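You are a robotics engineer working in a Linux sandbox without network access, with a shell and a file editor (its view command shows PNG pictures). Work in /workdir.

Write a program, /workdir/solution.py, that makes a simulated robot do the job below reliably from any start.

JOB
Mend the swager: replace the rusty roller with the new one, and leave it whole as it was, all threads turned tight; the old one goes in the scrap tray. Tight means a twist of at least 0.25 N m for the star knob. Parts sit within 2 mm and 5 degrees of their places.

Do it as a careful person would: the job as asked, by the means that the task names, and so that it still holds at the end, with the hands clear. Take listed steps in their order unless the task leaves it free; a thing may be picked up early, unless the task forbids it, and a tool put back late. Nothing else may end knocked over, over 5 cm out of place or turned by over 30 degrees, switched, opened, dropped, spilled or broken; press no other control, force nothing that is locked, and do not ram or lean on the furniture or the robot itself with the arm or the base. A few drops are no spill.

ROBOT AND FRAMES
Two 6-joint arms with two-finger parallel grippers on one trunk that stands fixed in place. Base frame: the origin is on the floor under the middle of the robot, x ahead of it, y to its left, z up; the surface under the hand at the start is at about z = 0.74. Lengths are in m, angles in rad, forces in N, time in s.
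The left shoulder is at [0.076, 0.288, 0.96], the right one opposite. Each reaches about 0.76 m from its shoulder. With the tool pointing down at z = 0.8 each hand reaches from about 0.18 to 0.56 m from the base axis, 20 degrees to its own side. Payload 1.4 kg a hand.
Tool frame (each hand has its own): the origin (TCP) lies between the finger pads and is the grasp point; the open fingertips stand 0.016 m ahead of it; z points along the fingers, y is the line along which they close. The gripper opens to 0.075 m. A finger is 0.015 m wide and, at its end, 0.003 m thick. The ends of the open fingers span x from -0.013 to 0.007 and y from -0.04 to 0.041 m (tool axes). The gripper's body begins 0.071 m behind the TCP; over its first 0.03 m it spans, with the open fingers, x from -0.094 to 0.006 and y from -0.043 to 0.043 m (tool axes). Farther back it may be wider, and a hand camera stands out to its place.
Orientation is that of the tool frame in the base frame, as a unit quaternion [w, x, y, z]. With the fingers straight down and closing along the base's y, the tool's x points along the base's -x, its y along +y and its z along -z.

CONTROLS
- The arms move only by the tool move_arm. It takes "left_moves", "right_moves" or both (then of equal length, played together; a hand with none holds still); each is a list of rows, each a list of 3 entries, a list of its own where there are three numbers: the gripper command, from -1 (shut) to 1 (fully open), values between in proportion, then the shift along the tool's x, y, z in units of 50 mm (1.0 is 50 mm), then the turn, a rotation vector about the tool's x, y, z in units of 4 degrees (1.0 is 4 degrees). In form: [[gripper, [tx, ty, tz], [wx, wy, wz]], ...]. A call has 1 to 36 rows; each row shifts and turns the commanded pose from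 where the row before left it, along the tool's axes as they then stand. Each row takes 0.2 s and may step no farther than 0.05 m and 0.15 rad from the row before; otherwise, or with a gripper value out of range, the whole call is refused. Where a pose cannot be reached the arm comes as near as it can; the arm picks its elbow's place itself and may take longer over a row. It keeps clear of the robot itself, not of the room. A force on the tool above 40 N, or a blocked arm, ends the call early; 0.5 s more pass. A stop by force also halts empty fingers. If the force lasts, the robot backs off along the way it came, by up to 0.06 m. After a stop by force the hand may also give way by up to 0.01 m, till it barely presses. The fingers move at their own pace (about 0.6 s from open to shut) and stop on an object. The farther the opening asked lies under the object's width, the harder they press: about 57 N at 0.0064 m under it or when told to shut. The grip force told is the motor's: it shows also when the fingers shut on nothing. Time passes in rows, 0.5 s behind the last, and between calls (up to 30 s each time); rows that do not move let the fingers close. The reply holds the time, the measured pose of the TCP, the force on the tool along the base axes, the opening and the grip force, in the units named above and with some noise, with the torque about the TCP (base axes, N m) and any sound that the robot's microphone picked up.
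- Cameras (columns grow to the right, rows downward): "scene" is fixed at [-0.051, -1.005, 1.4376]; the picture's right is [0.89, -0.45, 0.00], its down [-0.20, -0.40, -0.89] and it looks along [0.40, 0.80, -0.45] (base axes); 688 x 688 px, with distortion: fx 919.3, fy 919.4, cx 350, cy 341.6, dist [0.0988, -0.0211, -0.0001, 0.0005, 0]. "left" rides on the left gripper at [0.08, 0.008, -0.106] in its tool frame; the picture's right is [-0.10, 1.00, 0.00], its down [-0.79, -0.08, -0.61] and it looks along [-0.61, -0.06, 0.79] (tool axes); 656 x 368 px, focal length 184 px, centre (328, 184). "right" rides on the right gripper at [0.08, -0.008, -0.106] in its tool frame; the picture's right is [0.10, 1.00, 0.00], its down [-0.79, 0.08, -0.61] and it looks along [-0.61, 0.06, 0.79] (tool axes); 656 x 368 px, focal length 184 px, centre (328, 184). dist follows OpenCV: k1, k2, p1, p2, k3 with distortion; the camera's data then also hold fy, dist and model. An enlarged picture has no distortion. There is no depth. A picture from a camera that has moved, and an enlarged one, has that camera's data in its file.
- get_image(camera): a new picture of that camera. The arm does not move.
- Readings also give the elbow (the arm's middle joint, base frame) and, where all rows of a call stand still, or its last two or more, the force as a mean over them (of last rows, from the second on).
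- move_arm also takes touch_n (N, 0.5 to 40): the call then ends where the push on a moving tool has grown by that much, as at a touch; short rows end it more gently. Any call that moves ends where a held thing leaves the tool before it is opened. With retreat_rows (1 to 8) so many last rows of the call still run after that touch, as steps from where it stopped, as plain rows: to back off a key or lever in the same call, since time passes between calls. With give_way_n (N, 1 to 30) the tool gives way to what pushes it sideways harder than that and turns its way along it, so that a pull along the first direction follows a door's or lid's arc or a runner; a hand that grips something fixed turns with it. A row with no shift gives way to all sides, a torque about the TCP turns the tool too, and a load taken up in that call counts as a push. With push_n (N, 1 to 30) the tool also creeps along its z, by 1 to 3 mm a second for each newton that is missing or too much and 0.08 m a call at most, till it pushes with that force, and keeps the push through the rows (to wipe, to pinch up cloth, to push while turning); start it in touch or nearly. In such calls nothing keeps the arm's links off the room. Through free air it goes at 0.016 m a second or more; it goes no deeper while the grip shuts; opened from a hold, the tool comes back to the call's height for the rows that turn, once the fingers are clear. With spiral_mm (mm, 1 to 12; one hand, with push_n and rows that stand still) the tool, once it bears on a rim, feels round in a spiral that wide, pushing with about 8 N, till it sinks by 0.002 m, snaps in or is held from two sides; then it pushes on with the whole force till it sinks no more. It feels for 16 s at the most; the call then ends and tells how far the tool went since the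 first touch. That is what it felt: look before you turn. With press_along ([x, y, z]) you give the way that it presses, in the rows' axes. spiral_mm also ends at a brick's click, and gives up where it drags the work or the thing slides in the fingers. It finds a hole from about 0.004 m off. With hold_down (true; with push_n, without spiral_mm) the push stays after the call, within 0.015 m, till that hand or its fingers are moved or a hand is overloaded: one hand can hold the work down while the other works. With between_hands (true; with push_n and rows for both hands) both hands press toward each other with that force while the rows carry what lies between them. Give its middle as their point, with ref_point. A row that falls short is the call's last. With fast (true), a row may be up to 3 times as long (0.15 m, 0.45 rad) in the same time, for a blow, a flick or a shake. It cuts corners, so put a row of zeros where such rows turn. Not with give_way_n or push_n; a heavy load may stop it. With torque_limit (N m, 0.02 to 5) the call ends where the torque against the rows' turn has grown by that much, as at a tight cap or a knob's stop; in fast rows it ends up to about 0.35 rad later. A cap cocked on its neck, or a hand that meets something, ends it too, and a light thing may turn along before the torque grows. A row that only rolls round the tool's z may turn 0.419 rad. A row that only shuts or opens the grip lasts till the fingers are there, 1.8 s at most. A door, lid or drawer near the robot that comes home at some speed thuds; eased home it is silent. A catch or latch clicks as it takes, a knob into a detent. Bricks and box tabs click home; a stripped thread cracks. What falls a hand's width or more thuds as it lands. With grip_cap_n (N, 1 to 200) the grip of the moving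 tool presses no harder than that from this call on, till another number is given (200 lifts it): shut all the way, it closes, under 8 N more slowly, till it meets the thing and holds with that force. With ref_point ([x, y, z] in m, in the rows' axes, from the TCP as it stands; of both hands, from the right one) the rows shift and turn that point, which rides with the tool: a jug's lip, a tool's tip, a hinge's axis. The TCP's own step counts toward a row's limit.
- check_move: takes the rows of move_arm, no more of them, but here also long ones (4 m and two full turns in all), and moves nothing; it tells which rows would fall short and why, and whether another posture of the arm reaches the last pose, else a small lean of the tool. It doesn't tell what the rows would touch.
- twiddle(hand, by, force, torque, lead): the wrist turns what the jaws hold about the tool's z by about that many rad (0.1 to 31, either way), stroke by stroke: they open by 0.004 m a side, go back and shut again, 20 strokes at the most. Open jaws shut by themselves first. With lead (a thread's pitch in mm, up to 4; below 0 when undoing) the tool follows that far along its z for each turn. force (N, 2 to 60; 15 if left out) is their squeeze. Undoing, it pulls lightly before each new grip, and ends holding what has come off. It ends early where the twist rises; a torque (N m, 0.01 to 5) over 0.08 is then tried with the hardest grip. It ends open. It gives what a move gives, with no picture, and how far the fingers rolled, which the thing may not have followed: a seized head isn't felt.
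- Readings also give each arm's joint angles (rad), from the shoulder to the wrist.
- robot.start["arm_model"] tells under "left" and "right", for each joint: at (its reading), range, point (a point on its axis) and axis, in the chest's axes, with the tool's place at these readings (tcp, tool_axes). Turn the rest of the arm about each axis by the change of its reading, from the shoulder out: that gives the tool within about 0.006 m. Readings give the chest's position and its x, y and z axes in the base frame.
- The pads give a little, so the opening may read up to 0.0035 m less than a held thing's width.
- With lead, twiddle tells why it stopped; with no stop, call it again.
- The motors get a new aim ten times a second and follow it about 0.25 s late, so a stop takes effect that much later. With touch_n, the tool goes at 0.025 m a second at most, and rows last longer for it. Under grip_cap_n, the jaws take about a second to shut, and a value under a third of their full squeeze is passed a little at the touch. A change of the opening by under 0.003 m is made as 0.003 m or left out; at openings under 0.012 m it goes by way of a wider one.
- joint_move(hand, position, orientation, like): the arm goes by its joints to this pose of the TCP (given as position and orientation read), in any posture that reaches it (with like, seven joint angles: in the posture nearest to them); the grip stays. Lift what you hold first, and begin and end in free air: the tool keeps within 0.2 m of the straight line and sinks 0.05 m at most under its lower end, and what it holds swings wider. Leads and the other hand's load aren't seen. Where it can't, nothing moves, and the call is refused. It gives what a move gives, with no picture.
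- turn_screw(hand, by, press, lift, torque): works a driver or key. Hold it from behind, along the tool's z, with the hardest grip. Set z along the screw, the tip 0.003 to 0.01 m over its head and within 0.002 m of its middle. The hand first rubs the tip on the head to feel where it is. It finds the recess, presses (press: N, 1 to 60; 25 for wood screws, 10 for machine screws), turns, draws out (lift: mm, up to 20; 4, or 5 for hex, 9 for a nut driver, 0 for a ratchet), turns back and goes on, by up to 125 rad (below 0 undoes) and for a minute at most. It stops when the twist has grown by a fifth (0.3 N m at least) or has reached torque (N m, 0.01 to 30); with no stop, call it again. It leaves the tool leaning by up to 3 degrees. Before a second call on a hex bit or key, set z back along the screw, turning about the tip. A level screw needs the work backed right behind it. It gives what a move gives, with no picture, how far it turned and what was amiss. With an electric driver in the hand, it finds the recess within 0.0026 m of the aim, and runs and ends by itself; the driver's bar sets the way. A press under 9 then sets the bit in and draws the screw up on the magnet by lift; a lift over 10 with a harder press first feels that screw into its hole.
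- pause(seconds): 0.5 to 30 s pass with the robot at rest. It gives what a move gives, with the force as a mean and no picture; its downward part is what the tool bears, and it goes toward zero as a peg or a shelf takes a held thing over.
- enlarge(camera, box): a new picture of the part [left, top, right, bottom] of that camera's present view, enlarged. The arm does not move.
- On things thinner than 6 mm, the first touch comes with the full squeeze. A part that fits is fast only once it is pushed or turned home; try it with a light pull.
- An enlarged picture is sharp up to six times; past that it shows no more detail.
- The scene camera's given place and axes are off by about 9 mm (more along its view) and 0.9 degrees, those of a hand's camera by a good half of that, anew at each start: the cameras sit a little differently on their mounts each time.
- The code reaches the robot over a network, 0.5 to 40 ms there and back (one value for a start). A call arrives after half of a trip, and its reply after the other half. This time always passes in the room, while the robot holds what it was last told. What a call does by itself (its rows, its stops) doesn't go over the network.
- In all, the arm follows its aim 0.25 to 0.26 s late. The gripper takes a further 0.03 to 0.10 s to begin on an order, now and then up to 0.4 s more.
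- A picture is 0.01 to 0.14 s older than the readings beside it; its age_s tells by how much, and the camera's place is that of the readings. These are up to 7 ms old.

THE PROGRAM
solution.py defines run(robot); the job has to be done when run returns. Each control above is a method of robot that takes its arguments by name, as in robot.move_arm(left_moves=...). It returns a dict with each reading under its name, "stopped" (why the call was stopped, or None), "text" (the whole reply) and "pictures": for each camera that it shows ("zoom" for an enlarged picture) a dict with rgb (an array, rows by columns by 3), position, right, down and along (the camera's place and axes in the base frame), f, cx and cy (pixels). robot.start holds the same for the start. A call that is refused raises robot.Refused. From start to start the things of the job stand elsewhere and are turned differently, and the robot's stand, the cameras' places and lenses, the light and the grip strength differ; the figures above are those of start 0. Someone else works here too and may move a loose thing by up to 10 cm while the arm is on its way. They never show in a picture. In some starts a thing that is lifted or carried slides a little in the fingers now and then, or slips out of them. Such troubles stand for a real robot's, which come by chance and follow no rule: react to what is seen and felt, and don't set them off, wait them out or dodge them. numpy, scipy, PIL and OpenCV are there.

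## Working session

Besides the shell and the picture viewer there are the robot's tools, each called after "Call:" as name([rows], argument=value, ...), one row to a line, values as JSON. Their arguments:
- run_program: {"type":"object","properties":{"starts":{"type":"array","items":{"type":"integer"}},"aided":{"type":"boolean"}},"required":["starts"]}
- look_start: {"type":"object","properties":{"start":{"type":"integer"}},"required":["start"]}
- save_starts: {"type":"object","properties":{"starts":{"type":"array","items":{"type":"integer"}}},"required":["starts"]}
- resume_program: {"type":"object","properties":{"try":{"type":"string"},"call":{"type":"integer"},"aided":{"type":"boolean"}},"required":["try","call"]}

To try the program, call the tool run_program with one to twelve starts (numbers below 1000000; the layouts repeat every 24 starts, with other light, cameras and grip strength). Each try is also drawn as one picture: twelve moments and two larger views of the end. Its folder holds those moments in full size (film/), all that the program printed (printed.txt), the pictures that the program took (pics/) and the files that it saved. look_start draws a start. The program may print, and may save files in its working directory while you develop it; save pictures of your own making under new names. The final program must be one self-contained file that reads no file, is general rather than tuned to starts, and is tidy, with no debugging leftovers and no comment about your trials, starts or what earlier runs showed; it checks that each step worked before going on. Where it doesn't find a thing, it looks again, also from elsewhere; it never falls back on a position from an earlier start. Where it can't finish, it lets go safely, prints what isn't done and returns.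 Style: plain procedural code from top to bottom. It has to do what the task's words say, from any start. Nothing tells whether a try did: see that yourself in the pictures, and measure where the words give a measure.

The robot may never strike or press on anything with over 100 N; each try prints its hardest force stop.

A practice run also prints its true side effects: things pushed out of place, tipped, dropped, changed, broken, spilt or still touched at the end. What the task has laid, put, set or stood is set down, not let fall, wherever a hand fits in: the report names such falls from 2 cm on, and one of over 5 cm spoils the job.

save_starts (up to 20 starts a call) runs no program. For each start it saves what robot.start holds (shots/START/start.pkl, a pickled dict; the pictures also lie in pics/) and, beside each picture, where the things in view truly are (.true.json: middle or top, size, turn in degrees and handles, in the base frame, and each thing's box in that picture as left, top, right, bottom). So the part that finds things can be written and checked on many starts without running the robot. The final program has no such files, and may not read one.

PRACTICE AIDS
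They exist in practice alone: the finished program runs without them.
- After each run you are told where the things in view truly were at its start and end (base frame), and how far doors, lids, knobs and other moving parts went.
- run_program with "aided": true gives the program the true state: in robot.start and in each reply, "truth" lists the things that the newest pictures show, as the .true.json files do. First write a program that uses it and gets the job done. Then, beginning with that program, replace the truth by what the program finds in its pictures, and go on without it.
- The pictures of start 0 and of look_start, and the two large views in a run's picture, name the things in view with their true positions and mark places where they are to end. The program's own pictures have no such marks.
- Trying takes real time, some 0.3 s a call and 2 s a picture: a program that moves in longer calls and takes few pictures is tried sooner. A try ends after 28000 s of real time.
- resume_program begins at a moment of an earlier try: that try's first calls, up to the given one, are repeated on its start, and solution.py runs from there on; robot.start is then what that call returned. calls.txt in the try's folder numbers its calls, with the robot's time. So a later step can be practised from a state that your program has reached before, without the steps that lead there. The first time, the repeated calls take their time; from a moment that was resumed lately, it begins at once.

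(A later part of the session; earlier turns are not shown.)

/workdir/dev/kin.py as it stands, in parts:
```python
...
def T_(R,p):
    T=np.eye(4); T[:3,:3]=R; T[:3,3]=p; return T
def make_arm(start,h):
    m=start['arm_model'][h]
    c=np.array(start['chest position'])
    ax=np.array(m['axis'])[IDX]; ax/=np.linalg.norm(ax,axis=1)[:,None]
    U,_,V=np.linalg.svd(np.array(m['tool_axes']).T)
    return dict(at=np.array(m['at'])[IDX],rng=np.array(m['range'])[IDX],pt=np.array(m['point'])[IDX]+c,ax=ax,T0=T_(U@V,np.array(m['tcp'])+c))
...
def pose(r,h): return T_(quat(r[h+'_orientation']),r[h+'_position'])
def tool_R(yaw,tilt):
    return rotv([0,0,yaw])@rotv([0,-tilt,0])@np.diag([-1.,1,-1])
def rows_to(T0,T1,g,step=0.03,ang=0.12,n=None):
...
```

```bash
cd /workdir; cut -c1-900 runs/004_start11/printed.txt | head -80 | cut -c1-170; head -5 runs/004_start11/calls.txt; ls runs/004_start11
```

```text
zero t 0.8 dp [0. 0. 0.] dq mrad [ 1.9  1.  -1.2 -0.2  0.1 -0.1] fkerr [-0.1 -0.6 -0. ] F [0.0, 0.2, -0.5] None []
clock: 0.8
left_position: [0.2578, 0.0943, 1.0296]
left_orientation: [0.004, 0.0, 1.0, 0.0]
left_ft_force: [0.0, 0.2, -0.5]
left_mean force: [0.07, -0.22, 0.09]
left_ft_torque: [-0.01, 0.03, 0.01]
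left_width: 0.075
left_grasp_force: 0.1
left_joint angles: [0.709, 0.187, 0.0, 1.421, 1.527, 1.576, 0.707]
left_elbow: [0.1121, 0.2551, 1.2191]
right_position: [0.2503, -0.1066, 1.0309]
right_orientation: [-0.001, -0.002, 1.0, 0.004]
right_ft_force: [0.2, 0.4, -0.2]
right_mean force: [0.06, -0.09, 0.18]
right_ft_torque: [0.02, -0.02, -0.01]
right_width: 0.075
right_grasp_force: 0.0
right_joint angles: [0.686, 0.136, 0.0, 1.478, 1.524, 1.564, 0.682]
right_elbow: [0.1031, -0.265, 1.2221]
left joints allow a turn about the tool's z of: [2.967, -1.222]
chest position: [0.0, -0.0002, 0.96]
chest axes: [[1.0, 0.0, 0.0], [0.0, 1.0, 0.0], [0.0, 0.0, 1.0]]
[{'name': 'new roller', 'centre': [0.552, -0.046, 0.752], 'size': [0.052, 0.052, 0.024], 'yaw': 59.0, 'tilt': 0, 'foot_top_z': [0.74, 0.764]}, {'name': 'black roller', 'c
zero t 1.5 dp [0. 0. 0.] dq mrad [ 1.9  1.  -1.2 -0.2  0.1 -0.1] fkerr [-0.1 -0.6 -0. ] F [-0.4, -0.4, 0.5] None []
far t 3.2 dp [ 0.7 -1.3 -0.5] dq mrad [ 2.1  0.6  2.  -8.1  2.7  3.2] fkerr [0.1 0.1 0. ] F [2.7, -1.7, 1.1] None []
zero t 3.9 dp [ 0.5 -1.  -1.4] dq mrad [ 4.1  2.6  3.  -8.1  4.7  5.2] fkerr [-0.2 -0.4 -0.1] F [0.1, -0.2, 0.7] None []
zero t 4.6 dp [ 0.5 -1.  -1.4] dq mrad [ 4.1  2.6  3.  -8.1  4.7  5.2] fkerr [-0.2 -0.4 -0.1] F [0.1, 0.6, 0.7] None []
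ax0 1 t 5.4 dp [-1.2 -1.7 -1.2] dq mrad [ 6.6 -0.5  7.1 -9.1  5.2  4.6] fkerr [ 0.3  0.  -0.3] F [1.1, -0.7, 0.2] None []
ax0 1 t 6.1 dp [-0.9 -0.2 -1.1] dq mrad [ 3.1 -3.6 10.2 -8.1  3.7  4.1] fkerr [-0.2  0.  -0.2] F [-1.3, 0.1, 0.6] None []
ax0 1 t 6.8 dp [-1.6 -0.8 -0.8] dq mrad [ 6.6 -6.8 12.3 -9.1  4.2  5.5] fkerr [-0.5 -0.3  0.1] F [-2.9, 1.2, -0.9] None []
ax0 1 t 7.5 dp [-1.7  0.4 -0.7] dq mrad [  3.1  -9.9  16.5 -10.1   4.7   3.9] fkerr [-0.2  0.2  0. ] F [-0.2, 1.0, -0.8] None []
ax0 1 t 8.2 dp [-0.9  0.2  0. ] dq mrad [  2.6 -10.   13.6 -11.1   5.3   5.3] fkerr [-0.  -0.   0.2] F [-0.3, -0.5, -0.3] None []
ax0 1 t 9.0 dp [ 0.4 -0.4  1.1] dq mrad [ 2.1 -6.2  5.8 -9.2  4.8  4.7] fkerr [ 0.1 -0.2 -0.1] F [-1.2, 0.5, -0.2] None []
ax0 1 t 9.7 dp [-0.6 -0.4  1.1] dq mrad [  3.6  -9.3  10.  -10.3   5.3   6. ] fkerr [ 0.1 -0.2 -0.1] F [-1.2, -0.8, -0.5] None []
ax0 1 t 10.4 dp [ 0.1 -0.3  0.9] dq mrad [ 3.1 -7.5  7.2 -9.3  5.8  4.4] fkerr [ 0.  -0.3  0.2] F [-1.8, 1.1, -0.5] None []
ax0 -1 t 11.1 dp [ 1.1 -0.3  1. ] dq mrad [ 1.6 -4.3  4.  -8.3  5.3  3. ] fkerr [-0.2 -0.2 -0.2] F [-0.1, -0.5, 1.1] None []
ax0 -1 t 11.8 dp [ 1.6 -0.3  0.9] dq mrad [ 0.1 -2.2 -0.2 -5.2  4.8  1.7] fkerr [-0.1  0.1  0.2] F [0.7, -0.7, 0.0] None []
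ax0 -1 t 12.6 dp [ 1.7 -0.6  0.3] dq mrad [ 0.6  1.  -2.4 -4.1  4.3  2.3] fkerr [-0.1 -0.   0.2] F [1.1, -0.1, -0.4] None []
ax0 -1 t 13.3 dp [ 1.5  0.5 -1.3] dq mrad [-0.9  4.1  0.5 -5.1  3.7  0.9] fkerr [-0.2 -0.3 -0.2] F [0.8, -1.2, -0.4] None []
ax0 -1 t 14.0 dp [ 0.8  1.  -1.3] dq mrad [-2.4  1.2  3.3 -4.1  3.2 -0.5] fkerr [0.  0.2 0. ] F [1.9, -1.3, -0.1] None []
ax0 -1 t 14.7 dp [ 1.4  0.6 -1.6] dq mrad [-1.9  4.4 -0.8 -3.1  2.7 -0.9] fkerr [-0.  -0.1  0.3] F [0.7, -0.9, 0.7] None []
ax0 -1 t 15.4 dp [ 1.4  1.1 -1. ] dq mrad [-3.4  4.5 -0.9 -2.1  2.2 -2.4] fkerr [ 0.1  0.  -0.3] F [0.9, -0.6, 0.1] None []
ax0 -1 t 16.2 dp [ 0.5  1.1 -1.7] dq mrad [-1.9  3.6  2.  -1.1  2.7 -1.8] fkerr [-0.1  0.2 -0.2] F [-0.2, -0.3, -0.9] None []
ax0 -1 t 16.9 dp [ 1.1  1.5 -1.7] dq mrad [-3.4  3.7  0.9 -0.1  1.2 -3.2] fkerr [-0.4  0.1  0.1] F [0.7, 0.5, -0.4] None []
ax0 -1 t 17.6 dp [ 0.4  0.8 -1.7] dq mrad [-0.9  4.8 -0.2 -1.2  0.6 -1.7] fkerr [ 0.1 -0.5  0. ] F [0.1, -0.7, 2.0] None []
ax0 -1 t 18.3 dp [-0.6  0.1 -2.3] dq mrad [ 0.5  4.9  2.8 -1.2  0.1  0.9] fkerr [-0.1  0.1 -0.2] F [0.4, -0.4, -0.5] None []
ax0 -1 t 19.0 dp [-0.1  0.4 -2.3] dq mrad [-1.   6.   0.8 -0.3 -0.4 -0.6] fkerr [ 0.   0.1 -0.1] F [1.2, 0.1, 0.3] None []
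ax0 1 t 19.8 dp [-0.8  0.6 -2.3] dq mrad [ 0.5  2.9  4.8 -1.2  0.1  0.9] fkerr [-0.3 -0.1 -0.1] F [-1.2, 0.4, 0.1] None []
ax0 1 t 20.5 dp [-1.1  1.8 -2.3] dq mrad [-2.9 -0.2  8.8 -2.2  0.6  0.3] fkerr [ 0.2  0.3 -0.1] F [-0.3, -0.1, 0.7] None []
ax0 1 t 21.2 dp [-1.1  1.2 -1.1] dq mrad [ 0.6 -3.3  7.9 -3.1  1.2  1.8] fkerr [-0.1 -0.5  0.1] F [-0.9, 0.8, 0.0] None []
ax0 1 t 21.9 dp [-1.7  1.1 -0.8] dq mrad [ 2.1 -6.4 12.  -4.1  1.7  3.2] fkerr [-0.5 -0.4 -0.2] F [-0.5, -0.5, -0.6] None []
ax1 1 t 22.6 dp [-1.6  0.4 -0.6] dq mrad [ 2.3 -4.3  9.2 -3.4  2.4  3.3] fkerr [-0.1 -0.  -0.4] F [-0.2, -0.8, 0.4] None []
ax1 1 t 23.4 dp [-1.   0.4 -0.7] dq mrad [ 1.6 -2.1  6.4 -2.8  3.2  4.4] fkerr [-0.  -0.  -0.3] F [0.1, -0.7, 0.0] None []
ax1 1 t 24.1 dp [-0.7 -0.2 -0.7] dq mrad [ 1.8 -0.   3.6 -2.1  4.   4.5] fkerr [ 0.1  0.3 -0.3] F [0.7, -0.4, -0.4] None []
ax1 1 t 24.8 dp [-0.7  0.5 -2.2] dq mrad [ 2.   0.1  5.9 -3.5  4.7  3.6] fkerr [-0.1 -0.2  0.6] F [0.9, -0.6, 0.1] None []
ax1 1 t 25.5 dp [-0.8 -0.5 -2.2] dq mrad [ 4.3  2.2  3.1 -2.8  5.5  5.7] fkerr [ 0.  -0.2  0.6] F [0.4, 0.2, 0.4] None []
ax1 1 t 26.2 dp [-0.2 -0.3 -1.9] dq mrad [ 3.5  4.3  0.4 -2.2  6.3  5.8] fkerr [ 0.1 -0.3  0.3] F [-0.6, -0.1, -0.4] None []
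ax1 1 t 26.9 dp [ 0.   0.1 -1.5] dq mrad [ 1.8  3.4  1.7 -1.6  5.   3.9] fkerr [-0.2  0.  -0.1] F [1.1, -0.1, 0.3] None []
ax1 1 t 27.7 dp [-0.1 -0.9 -1.6] dq mrad [ 4.   5.4 -1.  -1.   5.8  6. ] fkerr [-0.1  0.  -0. ] F [1.3, 0.0, 1.1] None []
ax1 -1 t 28.4 dp [-0.1  0.1 -1.6] dq mrad [ 1.8  3.4  1.7 -1.6  5.   3.9] fkerr [-0.1  0.  -0. ] F [1.2, -1.6, 0.4] None []
ax1 -1 t 29.1 dp [-0.2  0.8 -1.6] dq mrad [ 1.5  1.3  4.4 -2.2  4.3  3.8] fkerr [-0.4 -0.4 -0. ] F [0.2, -0.7, -0.3] None []
ax1 -1 t 29.8 dp [-0.3  1.6 -1.6] dq mrad [-0.7 -0.8  7.1 -2.8  3.5  1.7] fkerr [-0.3 -0.2 -0. ] F [0.3, 0.1, -0.9] None []
ax1 -1 t 30.5 dp [-0.9  1.8 -1.6] dq mrad [-1.  -2.9  9.9 -3.5  2.7 -0.4] fkerr [-0.2 -0.  -0. ] F [-0.7, 0.0, -0.6] None []
ax1 -1 t 31.3 dp [0.3 1.4 0.4] dq mrad [-2.2 -4.   5.6 -4.1  2.  -0.5] fkerr [-0.  -0.1 -0.4] F [-0.2, 0.1, 0.5] None []
ax1 -1 t 32.0 dp [0.3 2.3 0.4] dq mrad [-4.4 -7.1  8.4 -4.8  1.2 -2.6] fkerr [ 0. -0. -0.] F [0.6, 0.6, 0.6] None []
ax1 -1 t 32.7 dp [0.  1.8 0.2] dq mrad [-2.7 -8.3  9.2 -5.4  0.4 -2.7] fkerr [-0.2 -0.2  0.4] F [-0.7, 0.9, -0.1] None []
ax1 -1 t 33.4 dp [0.  0.6 0.6] dq mrad [-1.9 -6.4  7.  -6.1  1.7 -1.8] fkerr [ 0.4  0.5 -0. ] F [-0.1, 0.1, -0.2] None []
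ax1 -1 t 34.2 dp [0.7 0.7 1.6] dq mrad [-0.1 -1.5 -2.2  3.2  1.9 -3.9] fkerr [-0.5 -0.2 -0.5] F [-2.0, 2.5, -1.0] None []
ax1 -1 t 35.0 dp [0.5 0.6 1.9] dq mrad [-0.3 -3.7 -1.4  2.5  0.2 -2.9] fkerr [-0.4 -0.3 -0.2] F [-0.3, 1.1, -0.5] None []
ax1 -1 t 35.8 dp [0.4 0.9 1.8] dq mrad [-1.5 -5.8 -0.5  1.8  0.4 -3. ] fkerr [-0.1 -0.2  0.4] F [-1.7, 2.2, -0.9] None []
ax1 -1 t 36.5 dp [-0.4  0.1  2. ] dq mrad [ 0.3 -6.   0.3  1.1 -0.3 -1.1] fkerr [ 0.2 -0.1  0.1] F [-0.9, 0.7, -0.2] None []
ax1 1 t 37.2 dp [ 0.  -0.4  2. ] dq mrad [ 0.5 -2.8 -2.5  1.8 -0.6  1. ] fkerr [ 0.1 -0.1 -0.3] F [-0.7, 0.5, 0.5] None []
ax1 1 t 37.9 dp [ 0.3 -1.1  2.1] dq mrad [ 2.7 -1.7 -5.4  2.5  0.2  3.1] fkerr [-0.2 -0.4 -0. ] F [-0.6, 0.3, -0.2] None []
ax1 1 t 38.7 dp [ 0.4 -1.8  1.9] dq mrad [ 2.9  1.5 -8.2  3.2  0.9  5.1] fkerr [ 0.1 -0.  -0.2] F [0.3, 0.0, 0.6] None []
ax1 1 t 39.4 dp [-0.1 -1.9  1. ] dq mrad [ 4.1  2.6 -7.   3.9  1.7  5.2] fkerr [ 0.   0.1 -0.1] F [0.7, 0.3, -0.7] None []
ax2 1 t 40.1 dp [-0.6 -1.5 -0.6] dq mrad [ 5.1  3.2 -1.8  0.1  1.7  5.2] fkerr [-0.2 -0.3 -0.1] F [1.0, -1.1, -0.7] None []
ax2 1 t 40.8 dp [-1.  -0.5 -1.8] dq mrad [4.1 3.8 1.4 0.2 1.7 3.2] fkerr [-0.3 -0.4 -0. ] F [-0.2, -0.9, -0.5] None []
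ax2 1 t 41.5 dp [-1.  -0.7 -2.8] dq mrad [ 4.1  4.4  4.6 -5.6  1.7  3.2] fkerr [ 0.1 -0.5  0.1] F [-0.2, -0.1, 0.0] None []
ax2 1 t 42.2 dp [-1.3 -1.1 -3.2] dq mrad [ 5.1  5.   5.9 -4.4  2.7  3.2] fkerr [-0.2  0.1 -0.2] F [-0.8, -0.5, -1.1] None []
1 0.8 s move_arm
2 1.5 s move_arm
3 3.2 s move_arm
4 3.9 s move_arm
5 4.6 s move_arm
calls.txt
film
film.png
log.pkl
pics
printed.txt
solution.py
```

```bash
cd /workdir; cat > dev/e2.py <<'E'
import pickle
np.set_printoptions(precision=4,suppress=True,linewidth=200)
def run(robot):
    st=robot.start; log=[]
    S=np.array([t for t in st['truth'] if t['name']=='beading disc'][0]['centre']); S[2]=0.74
    arms={h:make_arm(st,h) for h in ('left','right')}
    C={h:pose(st,h) for h in arms}; last=[st]
    def go(h,T,g=1.0):
        r=robot.move_arm(**{h+'_moves':rows_to(C[h],T,g)+[[g,[0,0,0],[0,0,0]]]*3}); C[h]=T.copy(); last[0]=r
        print(h,(pose(r,h)[:3,3]-T[:3,3])*1000,r[h+'_joint angles'],r['stopped'])
    def look(cam,P,half,tag):
        p=robot.get_image(camera=cam)['pictures'][cam] if cam!='scene' else st['pictures']['scene']
        d=P-p['position']; u=p['cx']+p['f']*(d@p['right'])/(d@p['along']); v=p['cy']+p['f']*(d@p['down'])/(d@p['along'])
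        hw=half*p['f']/(d@p['along']); H,W=p['rgb'].shape[:2]; hh=hw*H/W
        z=robot.enlarge(camera=cam,box=[int(max(0,u-hw)),int(max(0,v-hh)),int(min(W,u+hw)),int(min(H,v+hh))])['pictures']['zoom']
        log.append(dict(tag=tag,cam=cam,full=p,zoom=z,read={k:v for k,v in last[0].items() if k!='pictures'}))
    look('scene',S+[0,0,0.06],0.14,'scene')
    for h,s in (('left',1),('right',-1)):
        home=T_(tool_R(-s*0.3,0.1),[0.28,s*0.27,0.98]); go(h,home)
        for g in (1,0.4,-0.2,-1):
            go(h,home,g); M=pose(last[0],h)
            look(h,M[:3,3],0.075,'finger')
    for h,s in (('left',1),('right',-1)):
        for yaw,tilt,d in [(-0.6,0.35,[-0.02,0.01,0.20]),(-0.6,0.35,[0,0,0.165]),(-0.1,0.45,[-0.02,0,0.17]),(-1.57,0.4,[0,0.03,0.17]),(-1.0,0.35,[0,0.078,0.16]),(0,0.1,[-0.06,0.03,0.21]),(-0.5,0.5,[-0.12,0.08,0.12])]:
            go(h,T_(tool_R(s*yaw,tilt),S+np.array(d)*[1,s,1]))
            look(h,S+[0,0,0.06],0.17,'swager')
        go(h,T_(tool_R(-s*0.3,0.1),[0.28,s*0.27,0.98]))
    pickle.dump(dict(S=S,log=log,start={k:v for k,v in st.items()}),open('log.pkl','wb'))
E
cat dev/kin.py dev/e2.py > solution.py
```

```text
(no output)
```

Call:
run_program(starts=[11,5], aided=true)

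```text
start 11: the program ran to its end; ended at 59 s after 71 calls; force stops 0; side effects: none; picture: runs/005_start11/film.png
truly, at the start (base frame, m): new roller middle [0.552, -0.046, 0.752], turned 59.0 degrees; black roller middle [0.43, -0.078, 0.792], turned -90.0 degrees; beading disc middle [0.43, 0.0, 0.801], turned -90.0 degrees; ring spacer middle [0.43, 0.0, 0.83], turned -90.0 degrees; bronze collar middle [0.43, 0.078, 0.82], turned -90.0 degrees; bronze collar middle [0.43, -0.078, 0.82], turned -90.0 degrees; bridge bar middle [0.43, 0.0, 0.843], turned -90.0 degrees; star knob middle [0.43, 0.0, 0.862], turned -90.0 degrees; rusty roller middle [0.43, 0.078, 0.792], turned -90.0 degrees; scrap tray top [0.468, -0.307, 0.744], turned -108.0 degrees; scrap tray middle [0.468, -0.307, 0.752], turned -108.0 degrees
truly, at the end (base frame, m): new roller middle [0.552, -0.046, 0.752], turned 59.0 degrees; black roller middle [0.43, -0.078, 0.792], turned -90.0 degrees; beading disc middle [0.43, 0.0, 0.801], turned -90.0 degrees; ring spacer middle [0.43, 0.0, 0.83], turned -90.0 degrees; bronze collar middle [0.43, 0.078, 0.82], turned -90.0 degrees; bronze collar middle [0.43, -0.078, 0.82], turned -90.0 degrees; bridge bar middle [0.43, 0.0, 0.843], turned -90.0 degrees; star knob middle [0.43, 0.0, 0.862], turned -90.0 degrees; rusty roller middle [0.43, 0.078, 0.792], turned -90.0 degrees; scrap tray top [0.468, -0.307, 0.744], turned -108.0 degrees; scrap tray middle [0.468, -0.307, 0.752], turned -108.0 degrees
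left [ 1.3 -2.8  0.4] [0.169, -0.108, 0.0, 1.913, 1.239, 1.567, -0.129] None
left [ 1.3 -2.7  0.4] [0.169, -0.108, 0.0, 1.913, 1.239, 1.567, -0.129] None
left [ 1.3 -2.9  0.4] [0.164, -0.108, 0.0, 1.913, 1.239, 1.559, -0.131] None
left [ 1.2 -3.   0.4] [0.166, -0.108, 0.0, 1.913, 1.239, 1.56, -0.131] None
left [ 1.2 -3.1  0.4] [0.166, -0.108, 0.0, 1.913, 1.239, 1.56, -0.131] None
right [-0.8  1.  -1.2] [0.162, -0.119, 0.0, 1.929, 1.232, 1.564, -0.133] None
right [-0.8  1.  -1.2] [0.162, -0.119, 0.0, 1.93, 1.232, 1.564, -0.133] None
right [-1.5  0.8 -1.4] [0.161, -0.122, 0.0, 1.932, 1.23, 1.564, -0.133] None
right [-1.5  1.1 -1.5] [0.159, -0.122, 0.0, 1.932, 1.23, 1.557, -0.14] None
right [-1.5  1.2 -1.5] [0.159, -0.122, 0.0, 1.932, 1.23, 1.557, -0.14] None
left [ 0.2  1.  -2.6] [0.691, 0.565, 0.0, 1.264, 0.967, 1.597, 0.089] None
left [-3.6  0.1 -0.8] [0.688, 0.663, 0.0, 1.239, 0.897, 1.597, 0.087] None
left [-0.6 -0.7 -3.7] [0.754, 0.56, 0.0, 1.407, 0.813, 1.838, 0.599] None
left [ 0.4 -0.7  1.4] [0.588, 0.628, 0.0, 1.262, 1.016, 1.241, -0.946] None
left [-2.2 -1.4 -1.8] [0.527, 0.508, 0.0, 1.503, 0.826, 1.408, -0.456] None
left [-0.6  0.   1.1] [0.675, 0.616, 0.0, 1.117, 1.323, 1.632, 0.674] None
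left [ 1.5 -0.3 -2.3] [0.75, 0.103, 0.0, 2.257, 0.307, 1.691, 0.227] None
left [-0.9 -1.7 -1.7] [0.162, -0.12, 0.0, 1.932, 1.229, 1.562, -0.134] None
right [ 0.7 -1.2  3. ] [0.691, 0.562, 0.0, 1.248, 0.981, 1.6, 0.087] None
right [-3.3 -1.1  3.4] [0.686, 0.66, 0.0, 1.225, 0.913, 1.6, 0.086] None
right [ 0.5 -0.7 -3.2] [0.749, 0.559, 0.0, 1.407, 0.815, 1.833, 0.599] None
right [-0.4  0.1  1.3] [0.588, 0.625, 0.0, 1.269, 1.012, 1.246, -0.939] None
right [-1.5  1.2 -2.9] [0.527, 0.511, 0.0, 1.503, 0.822, 1.41, -0.456] None
right [1.5 0.1 2.5] [0.672, 0.627, 0.0, 1.094, 1.337, 1.632, 0.672] None
right [ 2.3  1.9 -3. ] [0.754, 0.105, 0.0, 2.262, 0.29, 1.695, 0.229] None
right [ 2.   0.9 -1.9] [0.159, -0.113, 0.0, 1.927, 1.223, 1.562, -0.134] None

start 5: the program ran to its end; ended at 61 s after 71 calls; force stops 0; side effects: none; picture: runs/005_start5/film.png
truly, at the start (base frame, m): new roller middle [0.552, 0.168, 0.752], turned -11.0 degrees; black roller middle [0.48, -0.078, 0.792], turned -90.0 degrees; beading disc middle [0.48, 0.0, 0.801], turned -90.0 degrees; ring spacer middle [0.48, 0.0, 0.83], turned -90.0 degrees; bronze collar middle [0.48, 0.078, 0.82], turned -90.0 degrees; bronze collar middle [0.48, -0.078, 0.82], turned -90.0 degrees; bridge bar middle [0.48, 0.0, 0.843], turned -90.0 degrees; star knob middle [0.48, 0.0, 0.862], turned -90.0 degrees; rusty roller middle [0.48, 0.078, 0.792], turned -90.0 degrees; scrap tray top [0.368, -0.271, 0.744], turned -102.0 degrees; scrap tray middle [0.368, -0.271, 0.752], turned -102.0 degrees
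truly, at the end (base frame, m): new roller middle [0.552, 0.168, 0.752], turned -11.0 degrees; black roller middle [0.48, -0.078, 0.792], turned -90.0 degrees; beading disc middle [0.48, 0.0, 0.801], turned -90.0 degrees; ring spacer middle [0.48, 0.0, 0.83], turned -90.0 degrees; bronze collar middle [0.48, 0.078, 0.82], turned -90.0 degrees; bronze collar middle [0.48, -0.078, 0.82], turned -90.0 degrees; bridge bar middle [0.48, 0.0, 0.843], turned -90.0 degrees; star knob middle [0.48, 0.0, 0.862], turned -90.0 degrees; rusty roller middle [0.48, 0.078, 0.792], turned -90.0 degrees; scrap tray top [0.368, -0.271, 0.744], turned -102.0 degrees; scrap tray middle [0.368, -0.271, 0.752], turned -102.0 degrees
left [ 0.3 -0.3 -0.2] [0.152, -0.117, 0.0, 1.923, 1.234, 1.552, -0.152] None
left [ 0.3 -0.3 -0.2] [0.152, -0.117, 0.0, 1.923, 1.234, 1.552, -0.152] None
left [ 0.2 -0.3 -0.4] [0.152, -0.117, 0.0, 1.925, 1.234, 1.552, -0.148] None
left [ 0.3 -0.4 -0.5] [0.152, -0.117, 0.0, 1.923, 1.234, 1.552, -0.148] None
left [ 0.3 -0.3 -0.5] [0.152, -0.117, 0.0, 1.923, 1.234, 1.552, -0.148] None
right [ 1.5 -0.4  1.5] [0.154, -0.108, 0.0, 1.909, 1.244, 1.562, -0.143] None
right [ 1.5 -0.4  1.4] [0.154, -0.108, 0.0, 1.909, 1.244, 1.562, -0.143] None
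right [ 0.8 -0.9  0.3] [0.152, -0.11, 0.0, 1.915, 1.241, 1.562, -0.145] None
right [ 0.8 -0.8  0.3] [0.154, -0.11, 0.0, 1.915, 1.241, 1.562, -0.143] None
right [ 0.8 -0.8  0.3] [0.154, -0.11, 0.0, 1.915, 1.241, 1.562, -0.143] None
left [-0.4  0.2  1.4] [0.627, 0.749, 0.0, 0.948, 1.086, 1.578, 0.028] None
left [-2.5  0.2 -1.3] [0.623, 0.869, 0.0, 0.885, 1.04, 1.578, 0.021] None
left [-0.1 -0.7 -3.8] [0.679, 0.721, 0.0, 1.145, 0.895, 1.805, 0.525] None
left [-1.1 -1.5  2.5] [0.536, 0.845, 0.0, 0.888, 1.187, 1.237, -0.993] None
left [-1.9 -1.1 -3.5] [0.471, 0.693, 0.0, 1.215, 0.937, 1.388, -0.51] None
left [0.9 0.8 0.5] [0.604, 0.871, 0.0, 0.684, 1.503, 1.62, 0.6] None
left [ 0.5 -1.  -0.9] [0.651, 0.23, 0.0, 2.101, 0.323, 1.648, 0.141] None
left [ 0.1 -1.1 -1.2] [0.162, -0.113, 0.0, 1.925, 1.234, 1.562, -0.138] None
right [-0.6 -0.5  2.7] [0.627, 0.747, 0.0, 0.946, 1.089, 1.578, 0.03] None
right [-3.7 -0.8  2. ] [0.623, 0.855, 0.0, 0.897, 1.037, 1.578, 0.026] None
right [-1.1 -1.  -4.3] [0.677, 0.717, 0.0, 1.155, 0.895, 1.805, 0.531] None
right [1.1 1.8 2.1] [0.532, 0.855, 0.0, 0.873, 1.194, 1.232, -1.0] None
right [-1.2  2.3 -3.2] [0.471, 0.702, 0.0, 1.201, 0.944, 1.388, -0.506] None
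right [1.1 0.9 1.3] [0.607, 0.871, 0.0, 0.681, 1.499, 1.62, 0.599] None
right [ 0.5 -2.3 -2.5] [0.646, 0.227, 0.0, 2.11, 0.319, 1.648, 0.134] None
right [-0.9  0.  -1.4] [0.155, -0.11, 0.0, 1.923, 1.239, 1.557, -0.148] None
```

```bash
cd /workdir; python -c "
import pickle,numpy as np
from PIL import Image
L=pickle.load(open('runs/005_start11/log.pkl','rb'))['log']
print([ (l['tag'],l['cam'],l['zoom']['f'],l['read'].get('left_width')) for l in L])
ims=[L[1]['zoom']['rgb'],L[3]['zoom']['rgb'],L[4]['zoom']['rgb'],L[10]['full']['rgb'],L[10]['zoom']['rgb'],L[11]['zoom']['rgb'],L[12]['zoom']['rgb'],L[13]['zoom']['rgb'],L[14]['zoom']['rgb']]
Image.fromarray(np.vstack([np.hstack(ims[i:i+3]) for i in (0,3,6)])).save('/tmp/a.png')
"
```

```text
[('scene', 'scene', 2423.1, 0.075), ('finger', 'left', 580.8, 0.075), ('finger', 'left', 580.8, 0.0529), ('finger', 'left', 579.2, 0.03), ('finger', 'left', 580.8, 0.0), ('finger', 'right', 579.2, 0.0), ('finger', 'right', 579.2, 0.0), ('finger', 'right', 578.0, 0.0), ('finger', 'right', 578.0, 0.0), ('swager', 'left', 434.4, 0.0748), ('swager', 'left', 369.4, 0.0748), ('swager', 'left', 383.5, 0.0748), ('swager', 'left', 410.7, 0.0748), ('swager', 'left', 470.1, 0.0748), ('swager', 'left', 551.0, 0.0748), ('swager', 'left', 551.0, 0.0748), ('swager', 'right', 437.2, 0.0748), ('swager', 'right', 372.4, 0.0748), ('swager', 'right', 383.5, 0.0748), ('swager', 'right', 410.9, 0.0748), ('swager', 'right', 466.4, 0.0748), ('swager', 'right', 546.5, 0.0748), ('swager', 'right', 549.1, 0.0748)]
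```

View /tmp/a.png

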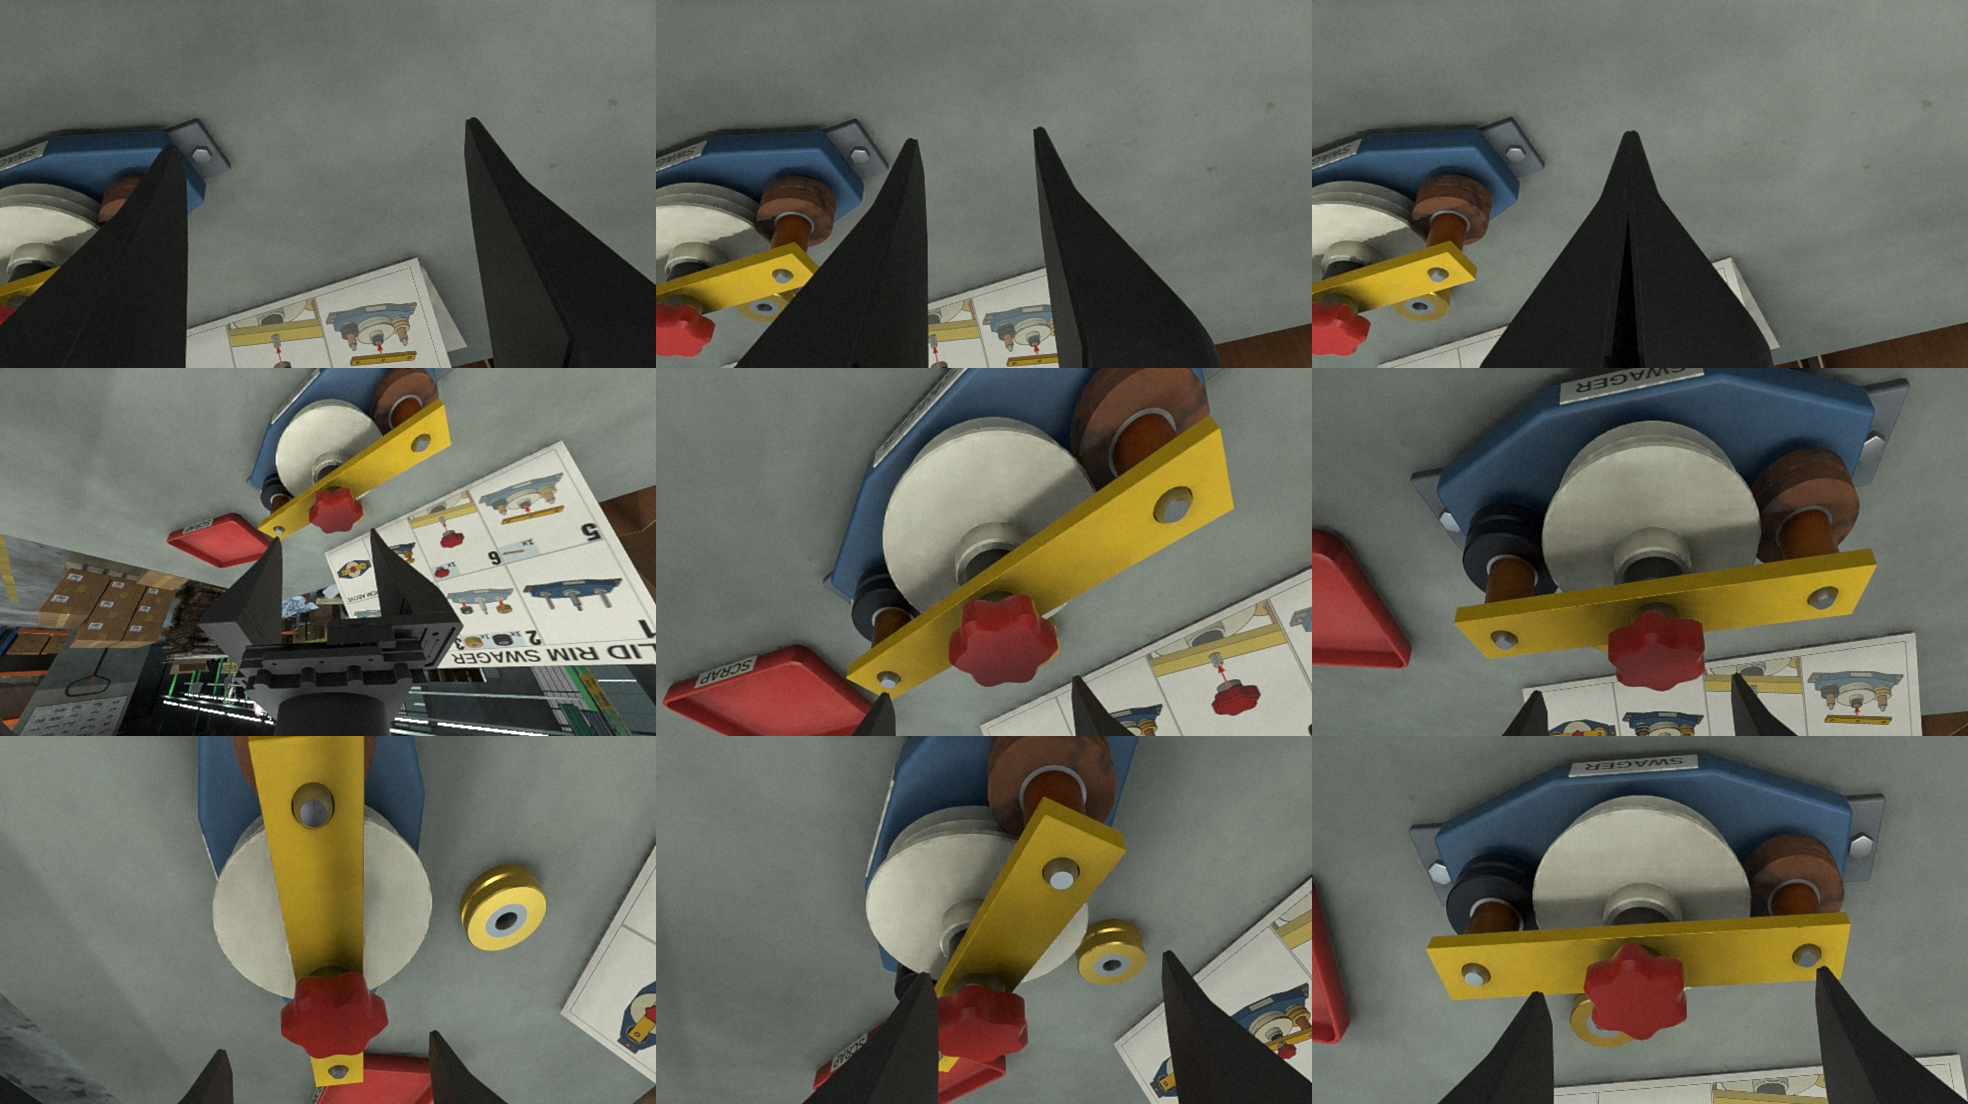

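```bash
cd /workdir; python -c "
import pickle,numpy as np,cv2
from PIL import Image
ims=[]
for s in range(24):
    st=pickle.load(open(f'shots/{s}/start.pkl','rb'))
    for c in ('left',):
        im=st['pictures'][c]['rgb'][40:260,128:528]
        ims.append(im)
Image.fromarray(np.vstack([np.hstack(ims[i:i+4]) for i in range(0,24,4)])).save('/tmp/a.png')
"
```

```text
(no output)
```

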